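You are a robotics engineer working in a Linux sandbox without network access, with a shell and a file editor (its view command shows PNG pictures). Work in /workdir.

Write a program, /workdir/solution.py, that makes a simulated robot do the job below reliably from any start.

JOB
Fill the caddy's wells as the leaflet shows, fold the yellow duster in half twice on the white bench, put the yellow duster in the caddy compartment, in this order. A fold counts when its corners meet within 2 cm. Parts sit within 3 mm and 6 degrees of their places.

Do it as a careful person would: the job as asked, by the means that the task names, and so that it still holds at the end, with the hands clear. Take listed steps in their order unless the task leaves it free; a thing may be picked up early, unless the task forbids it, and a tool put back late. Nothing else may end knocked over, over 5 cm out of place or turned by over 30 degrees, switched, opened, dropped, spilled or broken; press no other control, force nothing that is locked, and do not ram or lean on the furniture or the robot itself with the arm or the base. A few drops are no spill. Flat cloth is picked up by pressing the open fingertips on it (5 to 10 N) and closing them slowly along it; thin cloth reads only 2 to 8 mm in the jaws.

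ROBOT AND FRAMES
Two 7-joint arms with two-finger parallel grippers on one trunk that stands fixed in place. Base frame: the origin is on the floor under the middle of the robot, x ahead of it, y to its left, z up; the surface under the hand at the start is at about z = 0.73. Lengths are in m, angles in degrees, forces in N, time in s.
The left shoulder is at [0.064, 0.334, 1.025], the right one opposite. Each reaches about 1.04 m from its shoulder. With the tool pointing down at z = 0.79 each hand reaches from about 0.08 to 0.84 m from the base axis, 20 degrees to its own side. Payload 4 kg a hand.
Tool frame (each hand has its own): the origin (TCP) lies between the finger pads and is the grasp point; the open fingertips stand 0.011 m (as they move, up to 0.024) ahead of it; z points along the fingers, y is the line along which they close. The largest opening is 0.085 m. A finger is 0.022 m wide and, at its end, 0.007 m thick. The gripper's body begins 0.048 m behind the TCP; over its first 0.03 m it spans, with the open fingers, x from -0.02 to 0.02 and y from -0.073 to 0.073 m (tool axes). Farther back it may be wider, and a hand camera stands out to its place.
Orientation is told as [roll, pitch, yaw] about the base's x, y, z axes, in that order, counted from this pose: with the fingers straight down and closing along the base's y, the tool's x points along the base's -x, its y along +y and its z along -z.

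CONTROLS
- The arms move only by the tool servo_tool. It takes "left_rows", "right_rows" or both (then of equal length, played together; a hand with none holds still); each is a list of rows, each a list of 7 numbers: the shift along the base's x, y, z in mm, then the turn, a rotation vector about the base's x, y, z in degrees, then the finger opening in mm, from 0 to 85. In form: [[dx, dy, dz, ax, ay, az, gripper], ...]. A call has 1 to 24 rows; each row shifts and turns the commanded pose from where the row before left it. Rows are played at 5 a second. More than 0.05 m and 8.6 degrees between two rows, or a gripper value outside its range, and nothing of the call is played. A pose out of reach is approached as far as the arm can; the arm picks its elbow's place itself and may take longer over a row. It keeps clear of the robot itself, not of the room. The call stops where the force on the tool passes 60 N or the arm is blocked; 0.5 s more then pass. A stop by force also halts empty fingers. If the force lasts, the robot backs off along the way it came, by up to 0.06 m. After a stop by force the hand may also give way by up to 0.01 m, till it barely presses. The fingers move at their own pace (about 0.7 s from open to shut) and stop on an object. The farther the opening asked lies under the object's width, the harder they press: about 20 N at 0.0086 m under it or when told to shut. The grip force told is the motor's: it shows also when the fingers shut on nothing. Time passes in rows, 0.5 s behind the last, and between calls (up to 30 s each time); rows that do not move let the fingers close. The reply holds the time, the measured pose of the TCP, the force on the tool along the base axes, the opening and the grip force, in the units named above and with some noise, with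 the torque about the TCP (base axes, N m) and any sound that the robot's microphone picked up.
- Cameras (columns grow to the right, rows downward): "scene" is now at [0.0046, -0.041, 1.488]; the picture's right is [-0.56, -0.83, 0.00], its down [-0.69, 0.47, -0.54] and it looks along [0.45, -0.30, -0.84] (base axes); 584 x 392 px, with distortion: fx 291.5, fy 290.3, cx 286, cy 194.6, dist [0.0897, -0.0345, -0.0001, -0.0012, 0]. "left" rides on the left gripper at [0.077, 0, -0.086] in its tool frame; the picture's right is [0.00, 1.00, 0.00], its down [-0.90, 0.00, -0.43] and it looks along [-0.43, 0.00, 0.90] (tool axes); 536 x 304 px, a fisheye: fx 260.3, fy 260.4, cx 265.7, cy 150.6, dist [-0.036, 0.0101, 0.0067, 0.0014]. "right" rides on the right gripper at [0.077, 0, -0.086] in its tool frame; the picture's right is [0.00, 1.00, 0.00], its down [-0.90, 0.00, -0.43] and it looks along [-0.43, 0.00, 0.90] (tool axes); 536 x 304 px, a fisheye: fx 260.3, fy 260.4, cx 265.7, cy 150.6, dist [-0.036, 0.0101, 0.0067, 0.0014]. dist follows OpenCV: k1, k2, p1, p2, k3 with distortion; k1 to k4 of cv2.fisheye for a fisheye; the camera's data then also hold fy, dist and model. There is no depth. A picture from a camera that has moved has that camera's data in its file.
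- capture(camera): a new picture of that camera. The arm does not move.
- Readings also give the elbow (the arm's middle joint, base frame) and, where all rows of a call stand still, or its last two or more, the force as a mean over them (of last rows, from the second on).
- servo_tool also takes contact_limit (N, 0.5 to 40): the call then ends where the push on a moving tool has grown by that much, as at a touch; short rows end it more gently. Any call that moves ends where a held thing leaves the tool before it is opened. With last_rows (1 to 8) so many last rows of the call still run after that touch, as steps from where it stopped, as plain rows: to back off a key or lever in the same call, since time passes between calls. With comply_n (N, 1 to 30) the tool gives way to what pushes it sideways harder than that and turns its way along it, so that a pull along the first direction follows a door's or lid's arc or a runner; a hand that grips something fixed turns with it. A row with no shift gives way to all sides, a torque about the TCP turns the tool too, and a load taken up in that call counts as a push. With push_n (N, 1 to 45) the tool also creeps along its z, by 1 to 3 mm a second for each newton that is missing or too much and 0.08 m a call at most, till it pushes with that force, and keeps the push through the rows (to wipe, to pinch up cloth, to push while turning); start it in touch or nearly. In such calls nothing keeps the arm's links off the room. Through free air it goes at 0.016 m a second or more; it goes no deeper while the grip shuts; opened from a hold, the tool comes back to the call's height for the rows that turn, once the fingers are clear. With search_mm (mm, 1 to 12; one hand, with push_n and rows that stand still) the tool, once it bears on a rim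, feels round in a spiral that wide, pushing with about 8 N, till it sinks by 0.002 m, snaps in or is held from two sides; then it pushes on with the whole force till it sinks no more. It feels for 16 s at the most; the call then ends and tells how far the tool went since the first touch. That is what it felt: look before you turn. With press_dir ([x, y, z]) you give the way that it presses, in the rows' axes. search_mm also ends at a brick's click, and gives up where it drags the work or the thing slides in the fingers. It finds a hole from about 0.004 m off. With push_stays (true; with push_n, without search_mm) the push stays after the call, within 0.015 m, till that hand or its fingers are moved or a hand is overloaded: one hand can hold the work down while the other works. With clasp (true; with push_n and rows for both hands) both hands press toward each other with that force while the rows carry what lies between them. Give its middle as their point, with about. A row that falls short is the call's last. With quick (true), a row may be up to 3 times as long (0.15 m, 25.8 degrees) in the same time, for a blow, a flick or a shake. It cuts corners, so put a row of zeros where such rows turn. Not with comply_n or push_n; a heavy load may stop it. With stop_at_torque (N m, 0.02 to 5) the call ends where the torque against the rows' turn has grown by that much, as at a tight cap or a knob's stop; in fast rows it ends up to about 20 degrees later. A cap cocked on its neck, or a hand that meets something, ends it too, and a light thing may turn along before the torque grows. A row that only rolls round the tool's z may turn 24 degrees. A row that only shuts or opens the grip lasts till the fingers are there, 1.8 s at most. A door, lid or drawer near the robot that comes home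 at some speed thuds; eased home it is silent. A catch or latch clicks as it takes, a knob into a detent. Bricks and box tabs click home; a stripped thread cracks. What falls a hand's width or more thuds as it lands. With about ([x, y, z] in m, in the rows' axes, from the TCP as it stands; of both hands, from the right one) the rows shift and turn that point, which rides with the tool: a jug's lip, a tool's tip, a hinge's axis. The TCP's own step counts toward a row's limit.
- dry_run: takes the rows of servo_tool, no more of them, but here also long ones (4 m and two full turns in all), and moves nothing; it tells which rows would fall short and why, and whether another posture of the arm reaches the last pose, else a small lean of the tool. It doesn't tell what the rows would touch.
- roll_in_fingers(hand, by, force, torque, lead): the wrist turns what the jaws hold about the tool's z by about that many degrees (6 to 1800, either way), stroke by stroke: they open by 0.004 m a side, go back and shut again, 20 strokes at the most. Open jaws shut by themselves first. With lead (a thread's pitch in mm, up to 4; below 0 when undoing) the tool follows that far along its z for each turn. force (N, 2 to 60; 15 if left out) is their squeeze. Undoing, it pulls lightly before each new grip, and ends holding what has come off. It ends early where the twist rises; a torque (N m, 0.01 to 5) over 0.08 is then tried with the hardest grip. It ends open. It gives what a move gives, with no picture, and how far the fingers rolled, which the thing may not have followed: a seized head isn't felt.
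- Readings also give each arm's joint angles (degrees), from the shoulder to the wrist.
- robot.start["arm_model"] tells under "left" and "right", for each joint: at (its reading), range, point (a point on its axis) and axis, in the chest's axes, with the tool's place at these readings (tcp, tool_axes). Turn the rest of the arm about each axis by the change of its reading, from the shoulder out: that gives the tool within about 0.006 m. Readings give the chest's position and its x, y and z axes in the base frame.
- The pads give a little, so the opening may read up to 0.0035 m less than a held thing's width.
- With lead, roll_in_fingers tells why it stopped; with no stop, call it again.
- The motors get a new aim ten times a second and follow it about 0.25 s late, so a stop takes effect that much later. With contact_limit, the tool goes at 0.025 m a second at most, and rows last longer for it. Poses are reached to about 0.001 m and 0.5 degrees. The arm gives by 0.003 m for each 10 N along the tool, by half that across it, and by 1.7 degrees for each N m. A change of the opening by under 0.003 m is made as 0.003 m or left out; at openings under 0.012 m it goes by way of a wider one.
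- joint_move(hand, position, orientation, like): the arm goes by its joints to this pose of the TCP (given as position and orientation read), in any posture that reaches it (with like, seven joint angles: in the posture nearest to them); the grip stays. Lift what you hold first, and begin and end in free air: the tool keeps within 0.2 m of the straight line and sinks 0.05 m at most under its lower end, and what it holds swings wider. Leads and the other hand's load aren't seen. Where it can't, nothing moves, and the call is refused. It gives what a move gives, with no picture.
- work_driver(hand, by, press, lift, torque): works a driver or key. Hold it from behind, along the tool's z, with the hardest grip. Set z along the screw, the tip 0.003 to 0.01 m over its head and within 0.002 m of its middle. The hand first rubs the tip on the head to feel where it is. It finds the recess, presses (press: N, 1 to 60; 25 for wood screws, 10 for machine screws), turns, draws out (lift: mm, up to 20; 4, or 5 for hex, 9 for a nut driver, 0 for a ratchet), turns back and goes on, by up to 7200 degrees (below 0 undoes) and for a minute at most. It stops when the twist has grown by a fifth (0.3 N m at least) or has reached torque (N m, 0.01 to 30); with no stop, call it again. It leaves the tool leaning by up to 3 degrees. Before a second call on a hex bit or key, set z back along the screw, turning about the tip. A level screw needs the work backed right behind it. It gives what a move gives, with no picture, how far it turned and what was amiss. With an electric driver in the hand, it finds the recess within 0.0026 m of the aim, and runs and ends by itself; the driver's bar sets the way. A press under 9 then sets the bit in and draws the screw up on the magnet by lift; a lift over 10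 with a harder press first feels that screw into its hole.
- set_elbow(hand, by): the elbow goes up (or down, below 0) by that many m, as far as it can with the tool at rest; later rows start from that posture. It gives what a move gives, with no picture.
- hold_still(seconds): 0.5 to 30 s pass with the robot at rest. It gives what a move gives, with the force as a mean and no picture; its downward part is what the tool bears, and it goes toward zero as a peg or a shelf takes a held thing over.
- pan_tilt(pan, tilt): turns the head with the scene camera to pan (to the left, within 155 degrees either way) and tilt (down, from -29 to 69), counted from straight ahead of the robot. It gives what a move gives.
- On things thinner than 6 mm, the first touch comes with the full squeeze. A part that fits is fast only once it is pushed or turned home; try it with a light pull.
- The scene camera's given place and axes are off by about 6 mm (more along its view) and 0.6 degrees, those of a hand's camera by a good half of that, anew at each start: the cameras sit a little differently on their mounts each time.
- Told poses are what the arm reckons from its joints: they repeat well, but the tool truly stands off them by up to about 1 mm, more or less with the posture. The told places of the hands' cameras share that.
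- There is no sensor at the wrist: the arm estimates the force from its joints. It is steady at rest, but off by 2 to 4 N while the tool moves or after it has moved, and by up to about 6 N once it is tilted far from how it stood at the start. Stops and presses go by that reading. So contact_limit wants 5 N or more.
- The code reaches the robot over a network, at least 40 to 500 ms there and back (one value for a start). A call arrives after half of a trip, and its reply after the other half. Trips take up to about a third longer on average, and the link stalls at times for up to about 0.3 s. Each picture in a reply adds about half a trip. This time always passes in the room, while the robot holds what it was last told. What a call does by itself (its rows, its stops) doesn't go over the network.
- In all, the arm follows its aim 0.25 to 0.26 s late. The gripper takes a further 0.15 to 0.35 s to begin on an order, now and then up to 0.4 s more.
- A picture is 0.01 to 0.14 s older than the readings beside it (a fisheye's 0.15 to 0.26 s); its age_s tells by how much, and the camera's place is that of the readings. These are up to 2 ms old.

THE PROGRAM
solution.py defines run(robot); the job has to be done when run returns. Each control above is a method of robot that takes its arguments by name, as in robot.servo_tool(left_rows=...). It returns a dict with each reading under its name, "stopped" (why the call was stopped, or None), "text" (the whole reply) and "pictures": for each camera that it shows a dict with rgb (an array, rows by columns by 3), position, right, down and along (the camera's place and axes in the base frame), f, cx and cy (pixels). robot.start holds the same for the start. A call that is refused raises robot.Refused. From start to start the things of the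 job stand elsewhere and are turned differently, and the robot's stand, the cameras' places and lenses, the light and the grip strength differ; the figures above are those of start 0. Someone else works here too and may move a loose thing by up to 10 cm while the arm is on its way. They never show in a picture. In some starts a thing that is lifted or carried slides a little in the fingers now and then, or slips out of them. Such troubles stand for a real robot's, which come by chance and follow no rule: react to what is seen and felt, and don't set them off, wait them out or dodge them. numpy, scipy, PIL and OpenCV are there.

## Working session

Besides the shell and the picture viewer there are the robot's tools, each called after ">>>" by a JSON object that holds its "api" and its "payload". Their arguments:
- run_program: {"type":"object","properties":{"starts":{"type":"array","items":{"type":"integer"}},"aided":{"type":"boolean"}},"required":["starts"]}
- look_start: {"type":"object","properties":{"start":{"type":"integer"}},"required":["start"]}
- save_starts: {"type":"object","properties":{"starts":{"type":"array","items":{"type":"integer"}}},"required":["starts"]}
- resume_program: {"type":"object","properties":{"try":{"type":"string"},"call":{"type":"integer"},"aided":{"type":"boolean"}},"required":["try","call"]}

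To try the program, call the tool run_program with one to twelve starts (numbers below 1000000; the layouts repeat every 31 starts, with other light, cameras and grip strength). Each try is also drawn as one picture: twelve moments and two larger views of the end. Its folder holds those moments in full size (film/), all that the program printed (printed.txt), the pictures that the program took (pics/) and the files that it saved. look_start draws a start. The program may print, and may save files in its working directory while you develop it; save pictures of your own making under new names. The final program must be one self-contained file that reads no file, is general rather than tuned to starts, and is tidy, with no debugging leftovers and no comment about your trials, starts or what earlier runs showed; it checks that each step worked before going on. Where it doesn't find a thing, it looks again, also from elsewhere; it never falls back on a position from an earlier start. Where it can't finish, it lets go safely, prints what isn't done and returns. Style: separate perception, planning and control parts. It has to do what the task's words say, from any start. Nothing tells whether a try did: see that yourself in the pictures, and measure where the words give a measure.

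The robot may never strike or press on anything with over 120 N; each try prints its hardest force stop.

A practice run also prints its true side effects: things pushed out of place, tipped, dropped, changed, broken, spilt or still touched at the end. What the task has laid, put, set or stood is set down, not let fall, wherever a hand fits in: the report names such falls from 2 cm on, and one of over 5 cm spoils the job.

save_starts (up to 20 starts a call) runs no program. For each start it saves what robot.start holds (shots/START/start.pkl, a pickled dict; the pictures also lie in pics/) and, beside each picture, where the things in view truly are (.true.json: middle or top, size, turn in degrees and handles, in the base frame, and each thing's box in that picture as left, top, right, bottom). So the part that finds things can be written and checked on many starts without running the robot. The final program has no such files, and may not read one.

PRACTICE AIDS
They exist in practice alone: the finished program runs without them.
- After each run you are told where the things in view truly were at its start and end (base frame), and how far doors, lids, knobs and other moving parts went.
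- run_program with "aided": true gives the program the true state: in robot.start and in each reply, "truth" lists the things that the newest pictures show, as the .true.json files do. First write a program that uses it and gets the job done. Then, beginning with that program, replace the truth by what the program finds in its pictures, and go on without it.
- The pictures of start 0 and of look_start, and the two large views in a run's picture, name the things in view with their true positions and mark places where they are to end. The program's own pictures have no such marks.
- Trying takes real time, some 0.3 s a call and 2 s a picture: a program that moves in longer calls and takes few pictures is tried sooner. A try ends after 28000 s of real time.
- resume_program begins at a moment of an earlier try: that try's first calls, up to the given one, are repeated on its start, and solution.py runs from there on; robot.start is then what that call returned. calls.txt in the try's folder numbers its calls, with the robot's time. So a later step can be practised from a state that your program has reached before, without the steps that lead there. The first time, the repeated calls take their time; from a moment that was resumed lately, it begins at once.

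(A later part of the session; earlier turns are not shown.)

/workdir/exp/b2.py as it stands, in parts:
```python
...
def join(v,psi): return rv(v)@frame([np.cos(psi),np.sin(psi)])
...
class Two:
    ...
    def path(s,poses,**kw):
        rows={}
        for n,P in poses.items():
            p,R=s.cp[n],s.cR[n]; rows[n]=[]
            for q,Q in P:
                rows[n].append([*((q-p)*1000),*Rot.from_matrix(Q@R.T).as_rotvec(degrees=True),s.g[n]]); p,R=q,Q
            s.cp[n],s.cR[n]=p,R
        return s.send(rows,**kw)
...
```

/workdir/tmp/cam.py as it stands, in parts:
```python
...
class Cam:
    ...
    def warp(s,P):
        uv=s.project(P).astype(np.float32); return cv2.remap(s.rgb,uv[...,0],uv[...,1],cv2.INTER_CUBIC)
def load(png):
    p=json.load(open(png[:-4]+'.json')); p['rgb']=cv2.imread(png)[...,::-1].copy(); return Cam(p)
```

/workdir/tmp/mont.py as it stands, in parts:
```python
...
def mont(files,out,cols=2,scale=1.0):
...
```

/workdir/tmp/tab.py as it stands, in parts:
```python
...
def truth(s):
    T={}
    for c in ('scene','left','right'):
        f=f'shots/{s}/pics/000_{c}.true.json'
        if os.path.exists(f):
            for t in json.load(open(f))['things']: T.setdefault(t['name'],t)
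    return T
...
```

```bash
cd /workdir && cat exp/e19.py
```

```text
def stroke(T,h,p,d,side,z=0.007,back=0.045,ahead=0.008):
    at=lambda s,z:within_reach(h,flat(p+d*s)+UP*(0.73+z),tool_frame(side),np.array([0,0,0.0245]))
    T.move({h:at(-back,0.04)},opening=0.0); T.move({h:at(-back,z+0.003)},step=0.012); T.move({h:at(-back+0.015,z)},step=0.006); T.move({h:at(ahead,z)},step=0.006); T.move({h:at(ahead,0.04)},step=0.015)
def run2(robot):
    T=Rig(robot); L=Lab(robot); c=np.array(L.tr['yellow duster']['own_corners']); Z=np.zeros(3)
    i=START//31
    sa,sb,F,G3=[(0.0004,0.001,8,0.035),(0.001,0.0015,8,0.045),(0.0015,0.0004,8,0.055),(0.001,0.0004,16,0.035),(0.0015,0.001,16,0.045),(0.0004,0.0015,16,0.028)][i%6]; G=0.034
    log('variant',sa,sb,F,G3)
    c=fold_one(T,L,c); h='right'
    for sg,step in ((-1,sa),(1,sb),(1,0.002)):
        ends=[[1,2],[0,3]][::sg]
        far,near=c[ends[0]].mean(0),c[ends[1]].mean(0); far[2]=near[2]=0.732; d=unit(near-far); e=np.cross(UP,d); e*=np.sign(e@-L.fw); K=far-e*0.119+d*0.002; w=G+0.014
        grips={h:plan_pinch(h,K+e*0.06+d*G,d,w,step)}
        T.move({h:pinch_pose(grips[h],w,0.08)})
        H=pinch(T,grips,F); c1=L.rel('pinched2',h,False); log('REL w',sg,step,round(T.width(h)*1000,1),round(T.reply[h+'_gripper_force']),'other end moved',((c1-c)[ends[1]]@d*1000).round(),'own',((c1-c)[ends[0]]@d*1000).round())
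        if sg==1 and T.width(h)>0.0032: break
        T.shift([h],UP*0.003); T.grip([h],0.02); T.shift([h],-d*0.03+UP*0.005,step=0.008); T.shift([h],UP*0.04); stroke(T,h,K+e*0.06,-d,L.fw,z=0.005,back=0.05); c=L.rel('un',h)
    hands=list(grips); m=np.mean([g.anchor for g in grips.values()],0)
    span=(near-m)@d-G; tg={h:g.anchor+d*span for h,g in grips.items()}
    way=fold_way(grips,H,tg,d,15,low=0.012,arch=0.9)
    carry(T,H,way[:5]); c1=L.rel('over',h,False)
    sh=flat(c1[ends[1]].mean(0)-near); way=[way[4]]+[{h:(p+sh,r) for h,(p,r) in x.items()} for x in way[5:]]
    carry(T,H,way,step=0.008)
    T.grip(hands,0.02)
    T.shift(hands,d*0.03+UP*0.012,step=0.008); T.shift(hands,UP*0.04,step=0.02); c=L.rel('fold2',h)
    m=c[[0,3]].mean(0)
    for s in (0.06,0.018): stroke(T,h,m-e*s,d,L.fw)
    c=L.rel('stroked',h)
    K=c[[0,3]].mean(0)-e*0.06-d*0.122; K[2]=0.734
    g=plan_pinch(h,K+d*G3,d,G3+0.018,0.003); grips={h:g}
    T.move({h:pinch_pose(g,g.width,0.06)}); robot.capture(camera=h)
    H=pinch(T,grips,8); L.rel('pinched3',h); log('REL w3',round(T.width(h)*1000,1),round(T.reply[h+'_gripper_force']))
    cc=L.tr['caddy compartment']; o=np.array(cc['top']); v=along(np.radians(cc['yaw'])); v*=np.sign(v@-d); a=wrap(heading(v)-heading(-d))
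    carry(T,H,[{h:(g.anchor,Z)},{h:(g.anchor+UP*0.02,Z)}],step=0.004)
    P=lambda s,z,l=0:{h:(flat(o+v*s)+UP*z,turn_vector(turn(np.cross(UP,v)*l)@turn(UP*a)))}
    carry(T,H,[{h:(g.anchor+UP*0.02,Z)},{h:(g.anchor+UP*0.13+d*0.05,Z)},P(0.1,0.90),P(-0.16,0.90),P(-0.16,0.845)]); L.rel('hang3',h); robot.capture(camera='scene')
    carry(T,H,[P(-0.16,0.845),P(-0.10,0.83),P(-0.02,0.79,0.15),P(0.035,0.757,0.25)]); L.rel('down3',h)
    T.grip([h],0.025); T.shift([h],v*0.02+UP*0.008,step=0.008); T.shift([h],UP*0.10,step=0.02); L.rel('end',h)
```

```bash
cd /workdir && cat tmp/cam.py tmp/tab.py tmp/lay.py tmp/r2.sh tmp/mont.py; python3 tmp/lay.py; python3 tmp/tab.py 8
```

```text
import numpy as np,cv2,json
class Cam:
    def __init__(s,p):
        s.rgb=p.get('rgb'); s.c=np.array(p['position'],float)
        R=np.array([p['right'],p['down'],p['along']],float); U,_,V=np.linalg.svd(R); s.R=U@V
        s.f=np.array([p['f'],p.get('fy',p['f'])]); s.pp=np.array([p['cx'],p['cy']]); s.d=np.array(p.get('dist',[0]*5),float); s.fish=p.get('model')=='fisheye'
    def project(s,P):
        q=(np.asarray(P,float)-s.c)@s.R.T; x,y,z=q[...,0],q[...,1],q[...,2]
        if s.fish:
            r=np.hypot(x,y)+1e-12; t=np.arctan2(r,z); t2=t*t; k=s.d
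            td=t*(1+t2*(k[0]+t2*(k[1]+t2*(k[2]+t2*k[3])))); u,v=x/r*td,y/r*td
        else:
            x=x/z;y=y/z;r2=x*x+y*y;k1,k2,p1,p2,k3=s.d; g=1+r2*(k1+r2*(k2+r2*k3))
            u=x*g+2*p1*x*y+p2*(r2+2*x*x); v=y*g+p1*(r2+2*y*y)+2*p2*x*y
        return np.stack([u,v],-1)*s.f+s.pp
    def warp(s,P):
        uv=s.project(P).astype(np.float32); return cv2.remap(s.rgb,uv[...,0],uv[...,1],cv2.INTER_CUBIC)
def load(png):
    p=json.load(open(png[:-4]+'.json')); p['rgb']=cv2.imread(png)[...,::-1].copy(); return Cam(p)
import json,sys,pickle,glob,os
import numpy as np
def truth(s):
    T={}
    for c in ('scene','left','right'):
        f=f'shots/{s}/pics/000_{c}.true.json'
        if os.path.exists(f):
            for t in json.load(open(f))['things']: T.setdefault(t['name'],t)
    return T
if __name__=='__main__':
  for s in map(int,sys.argv[1:]):
    T=truth(s); d=pickle.load(open(f'shots/{s}/start.pkl','rb'))
    print('---',s,d['left_position'],d['left_orientation'],d['right_position'],d['right_orientation'],d['head pan, tilt'])
    for n,t in sorted(T.items()):
        if 'duster' in n: print('  ',n,t['centre'],[c[:2] for c in t['own_corners']],t['top_z'],t['lies_open'])
        else: print('  ',n,t.get('centre',t.get('top')),t.get('size'),t.get('yaw'),t.get('tilt'),{k:v for k,v in t.items() if k not in('name','centre','top','size','yaw','tilt','box','foot_top_z')} or '')
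import sys; sys.path.insert(0,'tmp')
from tab import *
for s in range(31):
    T=truth(s); b=T['white bench']; d=T.get('yellow duster'); c=np.array(d['own_corners'])[:,:2]
    cad=[t for n,t in T.items() if 'caddy' in n][0]
    L=np.linalg.norm(c-[0.06,0.33],axis=1); R=np.linalg.norm(c-[0.06,-0.33],axis=1)
    print(s,'AB'[b['yaw']>-60],np.round(b['top'][:2],3),'dc',np.round(c.mean(0),2),'L',np.round(L,2),'R',np.round(R,2),'cad',np.round(cad.get('centre',cad.get('top'))[:2],2),round(cad['yaw']-b['yaw']))
date; for d in $(ls -d runs/$1_start* | sed 's/.*start//' | sort -n); do d=runs/$1_start$d; echo ${d#*start} $(grep -h ^variant $d/log.txt) "shorts $(grep -c ^SHORT $d/log.txt)"; grep -hE "^(REL|stopped|EXC)" $d/log.txt | uniq | sed 's/REL/ /' | cut -c1-${2:-110}; done
import sys,cv2,numpy as np
def mont(files,out,cols=2,scale=1.0):
    ims=[cv2.imread(f) if isinstance(f,str) else f for f in files]
    ims=[cv2.resize(i,None,fx=scale,fy=scale,interpolation=cv2.INTER_CUBIC) for i in ims]
    h=max(i.shape[0] for i in ims);w=max(i.shape[1] for i in ims)
    rows=(len(ims)+cols-1)//cols
    M=np.zeros((rows*h,cols*w,3),np.uint8)
    for k,i in enumerate(ims):
        r,c=divmod(k,cols);M[r*h:r*h+i.shape[0],c*w:c*w+i.shape[1]]=i
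    cv2.imwrite(out,M)
if __name__=='__main__':
    mont(sys.argv[4:],sys.argv[1],int(sys.argv[2]),float(sys.argv[3]))
0 A [ 0.497 -0.377] dc [ 0.42 -0.55] L [0.79 1.02 1.13 0.92] R [0.26 0.4  0.6  0.51] cad [ 0.36 -0.2 ] 0
1 A [ 0.497 -0.377] dc [ 0.41 -0.5 ] L [0.74 0.98 1.07 0.86] R [0.23 0.37 0.56 0.49] cad [ 0.35 -0.29] 178
2 B [0.653 0.049] dc [ 0.68 -0.1 ] L [0.61 0.86 0.91 0.68] R [0.5  0.62 0.83 0.75] cad [0.43 0.08] 0
3 B [0.724 0.12 ] dc [ 0.75 -0.03] L [0.62 0.87 0.94 0.72] R [0.6  0.7  0.92 0.85] cad [0.5  0.15] 0
4 B [0.653 0.049] dc [ 0.73 -0.15] L [0.66 0.91 0.99 0.78] R [0.54 0.63 0.85 0.79] cad [0.4 0.1] -2
5 B [0.689 0.014] dc [ 0.72 -0.13] L [0.66 0.91 0.96 0.72] R [0.52 0.65 0.86 0.76] cad [ 0.52 -0.03] 97
6 B [0.653 0.049] dc [ 0.69 -0.15] L [0.67 0.92 0.93 0.69] R [0.48 0.65 0.83 0.71] cad [0.4  0.07] -94
7 B [0.689 0.014] dc [ 0.72 -0.13] L [0.66 0.91 0.96 0.72] R [0.52 0.65 0.86 0.76] cad [0.44 0.06] 1
8 B [0.653 0.049] dc [ 0.68 -0.13] L [0.64 0.89 0.92 0.69] R [0.48 0.61 0.82 0.73] cad [0.44 0.05] 2
9 A [ 0.497 -0.327] dc [ 0.43 -0.49] L [0.74 0.98 1.07 0.85] R [0.24 0.38 0.57 0.49] cad [ 0.36 -0.15] 0
10 B [0.689 0.085] dc [ 0.73 -0.14] L [0.67 0.92 0.97 0.74] R [0.53 0.66 0.87 0.77] cad [0.48 0.09] 182
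11 B [0.689 0.014] dc [ 0.72 -0.13] L [0.66 0.91 0.96 0.72] R [0.52 0.65 0.86 0.76] cad [0.47 0.04] -2
12 A [ 0.497 -0.377] dc [ 0.41 -0.57] L [0.81 1.06 1.13 0.9 ] R [0.25 0.44 0.6  0.49] cad [ 0.36 -0.16] 4
13 B [ 0.689 -0.057] dc [ 0.74 -0.23] L [0.74 0.98 1.03 0.8 ] R [0.51 0.66 0.86 0.75] cad [ 0.46 -0.04] 8
14 B [ 0.689 -0.057] dc [ 0.73 -0.22] L [0.74 0.99 1.01 0.77] R [0.5  0.67 0.86 0.73] cad [ 0.46 -0.03] 0
15 A [ 0.497 -0.327] dc [ 0.41 -0.45] L [0.69 0.93 1.03 0.82] R [0.23 0.33 0.54 0.48] cad [ 0.36 -0.15] 0
16 B [0.724 0.049] dc [ 0.75 -0.17] L [0.72 0.97 1.   0.76] R [0.53 0.7  0.89 0.76] cad [0.48 0.05] -4
17 A [ 0.497 -0.377] dc [ 0.42 -0.5 ] L [0.74 0.98 1.07 0.86] R [0.23 0.37 0.56 0.49] cad [ 0.36 -0.21] 3
18 B [0.653 0.049] dc [ 0.68 -0.1 ] L [0.61 0.86 0.91 0.68] R [0.5  0.62 0.83 0.75] cad [0.41 0.07] -1
19 B [0.689 0.014] dc [ 0.72 -0.13] L [0.66 0.91 0.96 0.72] R [0.52 0.65 0.86 0.76] cad [ 0.51 -0.02] 192
20 B [ 0.689 -0.057] dc [ 0.72 -0.2 ] L [0.72 0.96 0.99 0.75] R [0.5  0.65 0.85 0.73] cad [ 0.44 -0.02] 2
21 B [0.653 0.049] dc [ 0.68 -0.1 ] L [0.61 0.86 0.91 0.68] R [0.5  0.62 0.83 0.75] cad [0.41 0.08] 0
22 B [0.653 0.049] dc [ 0.72 -0.14] L [0.67 0.92 0.97 0.74] R [0.53 0.65 0.86 0.77] cad [0.43 0.06] 1
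23 B [0.653 0.049] dc [ 0.68 -0.1 ] L [0.61 0.86 0.91 0.68] R [0.5  0.62 0.83 0.75] cad [0.43 0.08] 0
24 B [0.653 0.049] dc [ 0.73 -0.14] L [0.69 0.94 0.96 0.72] R [0.52 0.68 0.87 0.75] cad [0.41 0.1 ] -94
25 A [ 0.497 -0.377] dc [ 0.37 -0.49] L [0.73 0.98 1.03 0.79] R [0.17 0.36 0.52 0.41] cad [ 0.36 -0.2 ] 0
26 B [0.724 0.049] dc [ 0.76 -0.15] L [0.7  0.94 1.01 0.78] R [0.56 0.68 0.89 0.81] cad [0.5  0.08] 0
27 A [ 0.497 -0.327] dc [ 0.42 -0.45] L [0.69 0.93 1.03 0.82] R [0.23 0.33 0.54 0.48] cad [ 0.36 -0.15] 0
28 B [0.653 0.12 ] dc [ 0.68 -0.03] L [0.57 0.82 0.88 0.65] R [0.54 0.63 0.86 0.79] cad [0.42 0.13] -90
29 B [0.653 0.049] dc [ 0.73 -0.15] L [0.67 0.92 0.98 0.76] R [0.53 0.65 0.86 0.78] cad [0.43 0.07] 1
30 A [ 0.497 -0.327] dc [ 0.41 -0.45] L [0.69 0.93 1.03 0.82] R [0.23 0.33 0.54 0.48] cad [ 0.36 -0.15] 0
--- 8 [0.4167, 0.1944, 1.0883] [0.0, -0.1, 0.0] [0.5078, -0.1934, 0.9815] [0.0, 0.0, 0.0] [3.4, 58.1]
   blue polish bottle [0.572, 0.162, 0.777] [0.03, 0.03, 0.076] 158.0 0 
   caddy compartment [0.424, 0.027, 0.745] [0.222, 0.17] -43.0 None 
   green wax pot [0.493, 0.245, 0.761] [0.041, 0.041, 0.044] 19.0 0 
   orange polish bottle [0.665, 0.098, 0.777] [0.03, 0.03, 0.076] -71.0 0 
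   polishing kit leaflet [0.766, 0.204, 0.863] [0.42, 0.193, 0.265] -45.0 0 
   polishing project board [0.471, 0.077, 0.734] [0.26, 0.33, 0.009] -43.0 0 
   red buffing brush [0.431, 0.304, 0.766] [0.026, 0.026, 0.072] -33.0 0 
   white bench [0.653, 0.049, 0.73] [0.71, 0.58] -45.0 None 
   white swab tube [0.482, 0.335, 0.764] [0.027, 0.027, 0.069] 97.0 0 
   wooden caddy [0.442, 0.046, 0.752] [0.24, 0.24, 0.026] -43.0 0 
   yellow duster [0.684, -0.133, 0.73] [[0.501, -0.131], [0.674, -0.31], [0.857, -0.137], [0.684, 0.041]] 0.731 1.0
```

View /workdir/start0/pics/000_scene.png

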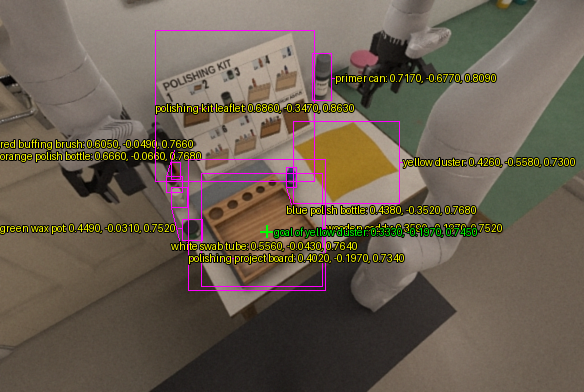

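```bash
cd /workdir && ls runs/004_start0/pics | tr '\n' ' '; echo; ls runs/; python3 tmp/mont.py tmp/m.png 3 1 $(ls runs/004_start0/pics/*.png | head -15)
```

```text
000_left.json 000_left.png 000_right.json 000_right.png 000_scene.json 000_scene.png 003_right.json 003_right.png 007_right.json 007_right.png 009_right.json 009_right.png 011_right.json 011_right.png 013_right.json 013_right.png 016_right.json 016_right.png 018_right.json 018_right.png 021_right.json 021_right.png 024_right.json 024_right.png 026_right.json 026_right.png 028_right.json 028_right.png 030_right.json 030_right.png 034_right.json 034_right.png 037_right.json 037_right.png 039_right.json 039_right.png 041_right.json 041_right.png 043_right.json 043_right.png 046_right.json 046_right.png 047_scene.json 047_scene.png 054_right.json 054_right.png 
003_start6
004_start0
005_start0
005_start12
005_start9
006_start39
006_start8
007_start101
007_start132
007_start163
007_start39
007_start70
007_start8
008_start101
008_start132
008_start163
008_start194
008_start225
008_start256
008_start287
008_start39
008_start70
008_start8
009_start101
009_start39
009_start70
009_start8
010_start101
010_start132
010_start163
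010_start194
010_start225
010_start256
010_start287
010_start318
010_start349
010_start39
010_start70
010_start8
011_start101
011_start132
011_start163
011_start39
011_start70
011_start8
012_start101
012_start132
012_start163
012_start39
012_start70
012_start8
013_start101
013_start132
013_start163
013_start39
013_start70
013_start8
014_start101
014_start132
014_start163
014_start39
014_start70
014_start8
015_start101
015_start132
015_start163
015_start39
015_start70
015_start8
016_start39
016_start70
017_start101
017_start39
017_start70
017_start8
018_start101
018_start132
018_start163
018_start39
018_start70
018_start8
019_start101
019_start132
019_start163
019_start39
019_start70
019_start8
020_start101
020_start132
020_start163
020_start39
020_start70
020_start8
021_start8
022_start101
022_start132
022_start163
022_start39
022_start70
022_start8
```

View /workdir/tmp/m.png

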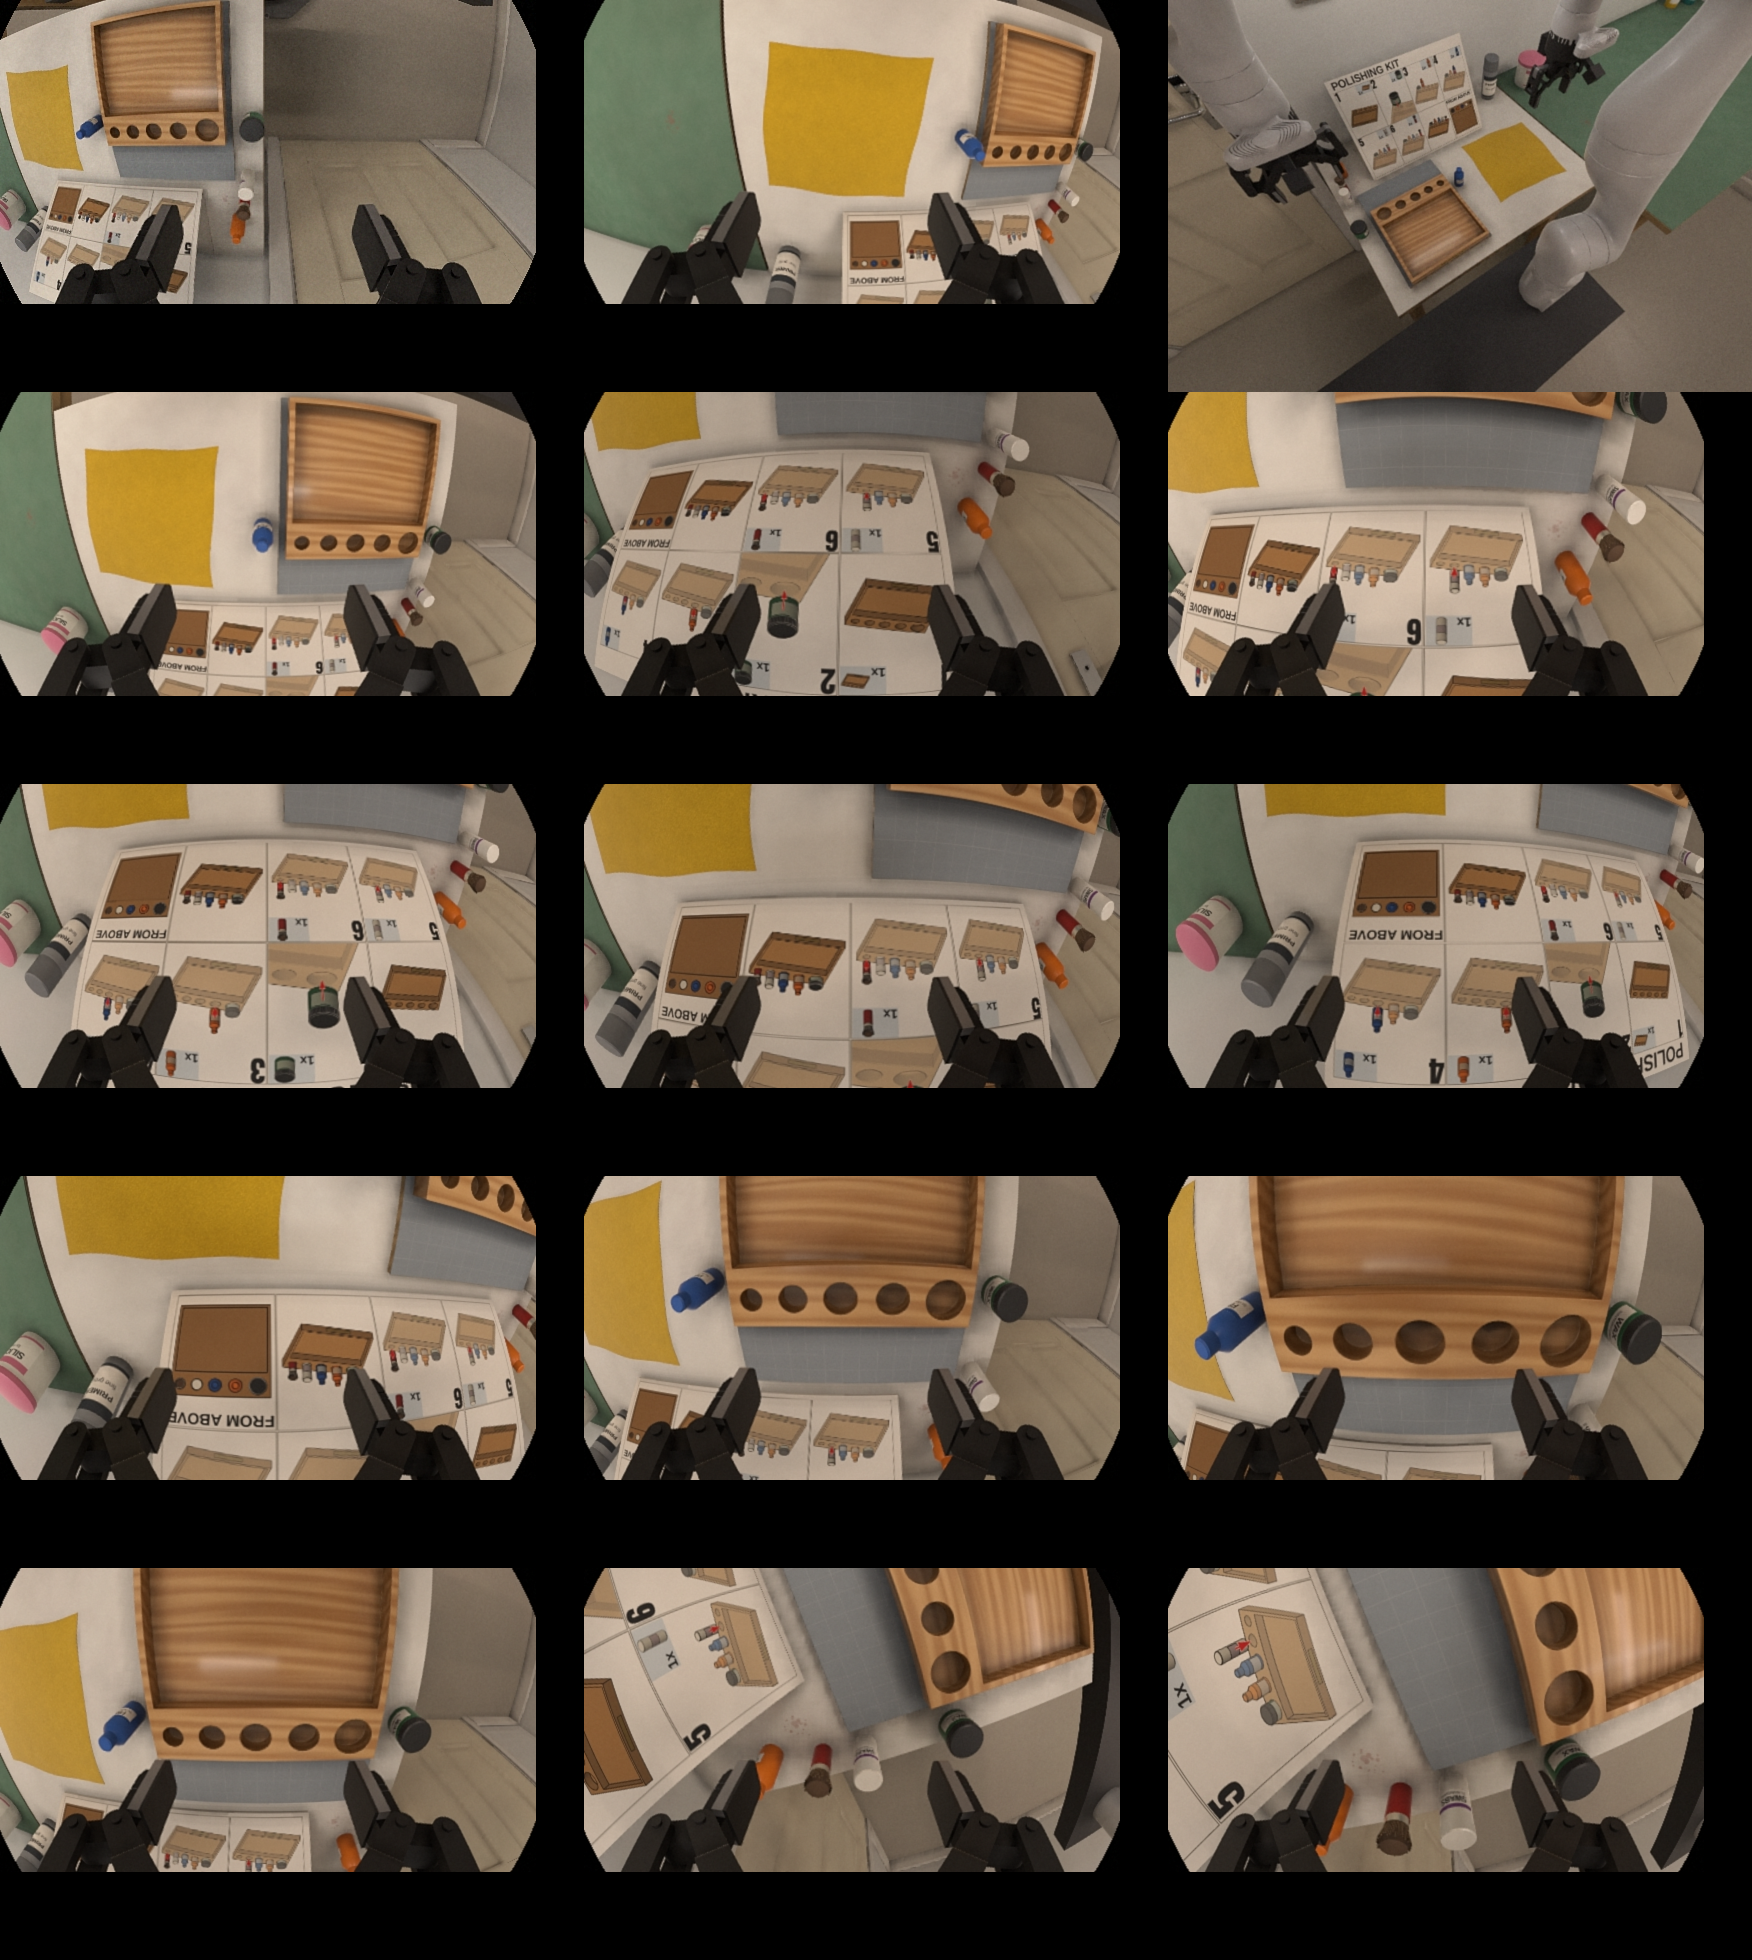

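```bash
cd /workdir && cat > tmp/lay2.py <<'E'
import sys; sys.path.insert(0,'tmp')
from tab import *
for s in range(31):
    T=truth(s); b=T['white bench']; a=np.radians(b['yaw']+90); M=np.array([[np.cos(a),np.sin(a)],[-np.sin(a),np.cos(a)]])
    f=lambda p:np.round((np.array(p)[...,:2]-b['top'][:2])@M.T*1000).astype(int)
    o=[]
    for n in ['polishing kit leaflet','polishing project board','wooden caddy','yellow duster','green wax pot','orange polish bottle','blue polish bottle','white swab tube','red buffing brush']:
        t=T.get(n)
        if not t: o.append('-'); continue
        x=f(t['centre']); e=''
        if n in('polishing kit leaflet','polishing project board','wooden caddy'): e='/%d'%((t['yaw']-b['yaw']+180)%360-180)
        elif 'duster' in n:
            c=f(t['own_corners']); e='/%d'%np.degrees(np.arctan2(*(c[3]-c[0])[::-1]))
        elif t.get('tilt'): e='T%d'%t['tilt']
        o.append('%d,%d%s'%(*x,e))
    print(s,'AB'[b['yaw']>-60],' | '.join(o))
E
python3 tmp/lay2.py
```

```text
0 A 189,30/0 | -95,180/0 | -138,180/0 | -71,-181/-6 | -48,346 | 169,311 | -59,25 | 59,334 | 108,328
1 A 189,30/0 | -112,179/2 | -145,90/178 | -78,-127/-1 | 44,1T2 | -86,281 | 145,344 | 24,329 | -143,284
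2 B 190,30/0 | -94,180/0 | -137,180/0 | -78,-126/-1 | 16,98 | 57,3T2 | -45,332 | 146,323 | -4,13
3 B 189,30/0 | -95,180/0 | -138,180/0 | -78,-127/-1 | 173,288 | 16,13 | 76,337 | 53,91 | 38,214
4 B 190,30/0 | -99,211/-2 | -142,213/-2 | -88,-200/-13 | 42,295 | 167,276 | -143,27 | 37,109 | 8,198
5 B 189,30/0 | -103,194/-1 | -146,88/97 | -78,-127/-1 | -90,319 | 52,73 | -12,320 | 136,327 | -100,257
6 B 190,30/0 | -94,180/0 | -168,197/-94 | -107,-168/4 | 37,228 | 39,1T90 | -17,6 | 117,315 | 207,319
7 B 189,30/0 | -98,206/1 | -141,204/1 | -78,-127/-1 | 44,-33T1 | 30,36 | 13,314 | 35,151 | 148,300
8 B 190,30/0 | -109,148/2 | -151,147/2 | -107,-151/-1 | 25,252 | 43,26 | 23,137 | 81,323 | 23,337
9 A 189,30/0 | -95,180/0 | -138,180/0 | -63,-166/0 | 134,297 | 47,134 | 51,23 | -7,24 | 50,361
10 B 188,30/0 | -95,180/0 | -142,149/-178 | -127,-187/-2 | 38,191 | 54,-2 | 43,343 | 59,250 | 144,328
11 B 189,30/0 | -93,173/-2 | -136,174/-2 | -78,-127/-1 | 32,179 | 37,269 | 122,328 | -8,-8 | 56,-2
12 A 189,30/0 | -95,180/0 | -136,221/4 | -79,-194/2 | 43,1 | -100,54 | 61,281 | 29,125 | 198,321
13 B 189,30/0 | -95,181/0 | -153,175/8 | -88,-161/-7 | 41,141 | 63,23 | 37,288 | 109,342 | 166,279
14 B - | -95,181/0 | -138,180/0 | -84,-149/0 | 54,185 | 12,21 | 55,284 | 137,293 | -16,361
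15 A 189,30/0 | -95,180/0 | -138,180/0 | -78,-127/-1 | 108,308 | 27,146 | 32,349 | -28,15 | -43,339
16 B - | -94,180/0 | -170,173/-4 | -131,-176/2 | 59,245 | 59,54 | 9,306 | 106,298T90 | 6,163
17 A 189,30/0 | -94,167/3 | -137,165/3 | -78,-126/-1 | 121,299 | 38,170 | -5,-11 | 32,90 | 35,276
18 B 190,30/0 | -115,186/-1 | -158,187/-1 | -78,-126/-1 | 43,1T2 | 8,126 | 172,295 | 95,300 | 18,286
19 B - | -95,180/0 | -151,101/-168 | -78,-127/-1 | 105,339 | 45,125 | -36,302 | 99,286 | 64,-35
20 B 189,30/0 | -104,209/2 | -147,206/2 | -78,-127/-1 | 116,321 | 34,141 | 28,41T90 | 1,20 | 28,205
21 B 180,35/0 | -107,189/0 | -150,190/0 | -78,-126/-1 | 37,244 | 37,89 | 16,150 | 13,-28T1 | 34,27
22 B 173,40/0 | -107,166/1 | -150,165/1 | -77,-185/-3 | 24,216 | -24,-6 | 23,277 | 107,324 | 40,45
23 B 190,30/0 | -94,180/0 | -137,180/0 | -78,-126/-1 | 25,255 | 18,73 | 14,4T2 | 148,281 | -40,341
24 B 190,30/0 | -94,180/0 | -136,211/-94 | -78,-190/4 | 153,298 | 47,25 | 37,288 | -28,52 | 37,172
25 A 189,30/0 | - | -138,180/0 | -124,-115/8 | 47,157 | 176,287 | 37,288 | 117,305 | 59,2
26 B 189,30/0 | -94,180/0 | -138,180/0 | -107,-168/-6 | 27,274 | 11,9T90 | -164,338 | -49,26 | 106,321
27 A 189,30/0 | -95,180/0 | -138,180/0 | -78,-126/-1 | 40,328T17 | 19,211 | 144,296 | 35,93 | 49,-8T4
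28 B 190,30/0 | -114,204/-1 | -158,174/-90 | -78,-127/-1 | 21,225 | 18,152 | 20,311 | 95,275 | -6,16
29 B 184,33/1 | -104,175/1 | -147,174/1 | -83,-197/-7 | 23,207 | 29,69 | 49,305 | -30,340 | 25,7
30 A - | -95,180/0 | -138,180/0 | -78,-127/-1 | 62,298 | 39,-20 | -61,333 | 57,170 | -2,346
```

```bash
cd /workdir && python3 tmp/mont.py tmp/m.png 4 0.75 $(for s in 1 3 5 6 10 13 16 19 22 25 27 28; do echo shots/$s/pics/000_scene.png; done); python3 - <<'E'
import sys; sys.path.insert(0,'tmp')
from tab import *
import collections
N=collections.defaultdict(list)
for s in range(31):
    T=truth(s); b=T['white bench']; a=np.radians(b['yaw']+90); M=np.array([[np.cos(a),np.sin(a)],[-np.sin(a),np.cos(a)]])
    for n,t in T.items():
        if any(k in n for k in('polish','caddy','duster','wax','swab','brush','bench')): continue
        p=t.get('centre',t.get('top')); N[n].append((s,np.round(M@(np.array(p[:2])-b['top'][:2]),2).tolist(),p[2],t.get('size')))
for n,v in N.items(): print(n,len(v),v[:3])
E
```

```text
primer can 6 [(0, [0.22, -0.3], 0.809, [0.052, 0.052, 0.158]), (1, [0.22, -0.3], 0.809, [0.052, 0.052, 0.158]), (9, [0.22, -0.3], 0.809, [0.052, 0.052, 0.158])]
light switch rocker 10 [(1, [0.29, 0.18], 1.193, None), (3, [0.29, 0.18], 1.193, None), (4, [0.29, 0.18], 1.193, None)]
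door lever 23 [(1, [0.32, 0.54], 1.021, None), (2, [0.33, 0.54], 1.021, None), (3, [0.33, 0.54], 1.021, None)]
silicone tub 3 [(9, [0.2, -0.48], 0.78, [0.1, 0.1, 0.1]), (17, [0.2, -0.48], 0.78, [0.1, 0.1, 0.1]), (25, [0.2, -0.48], 0.78, [0.1, 0.1, 0.1])]
door 1 [(25, [0.32, 0.83], 0.999, None)]
```

View /workdir/tmp/m.png

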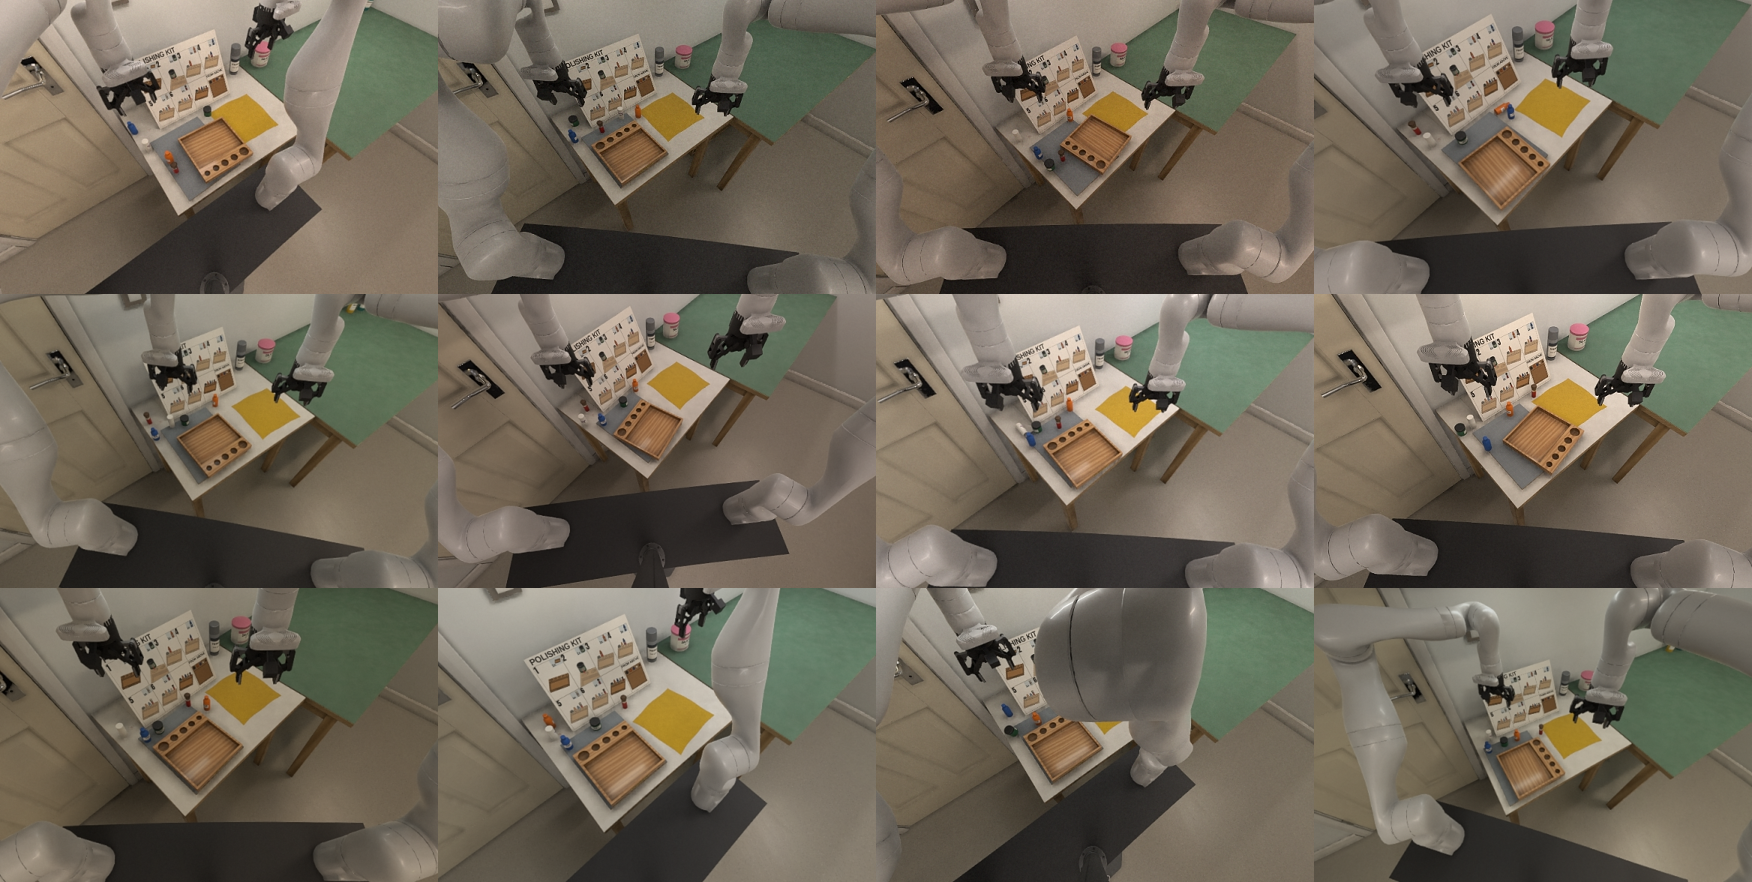

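```bash
cd /workdir && cat > tmp/leaf.py <<'E'
import sys; sys.path.insert(0,'tmp')
from cam import *; from mont import mont
out=[]
for f,lean in (('runs/004_start0/pics/047_scene.png',55),('runs/004_start0/pics/013_right.png',55),('runs/004_start0/pics/018_right.png',55),('runs/004_start0/pics/011_right.png',55)):
    c=load(f); a=np.radians(lean)
    u,v=np.meshgrid(np.arange(-0.23,0.23,0.0005),np.arange(0.33,-0.02,-0.0005))
    P=np.stack([0.497+0.093+v*np.cos(a),-0.377+0.03-u,0.73+v*np.sin(a)],-1)
    out.append(c.warp(P)[...,::-1].copy())
mont(out,'tmp/m.png',2,1)
E
python3 tmp/leaf.py
```

```text
(no output)
```

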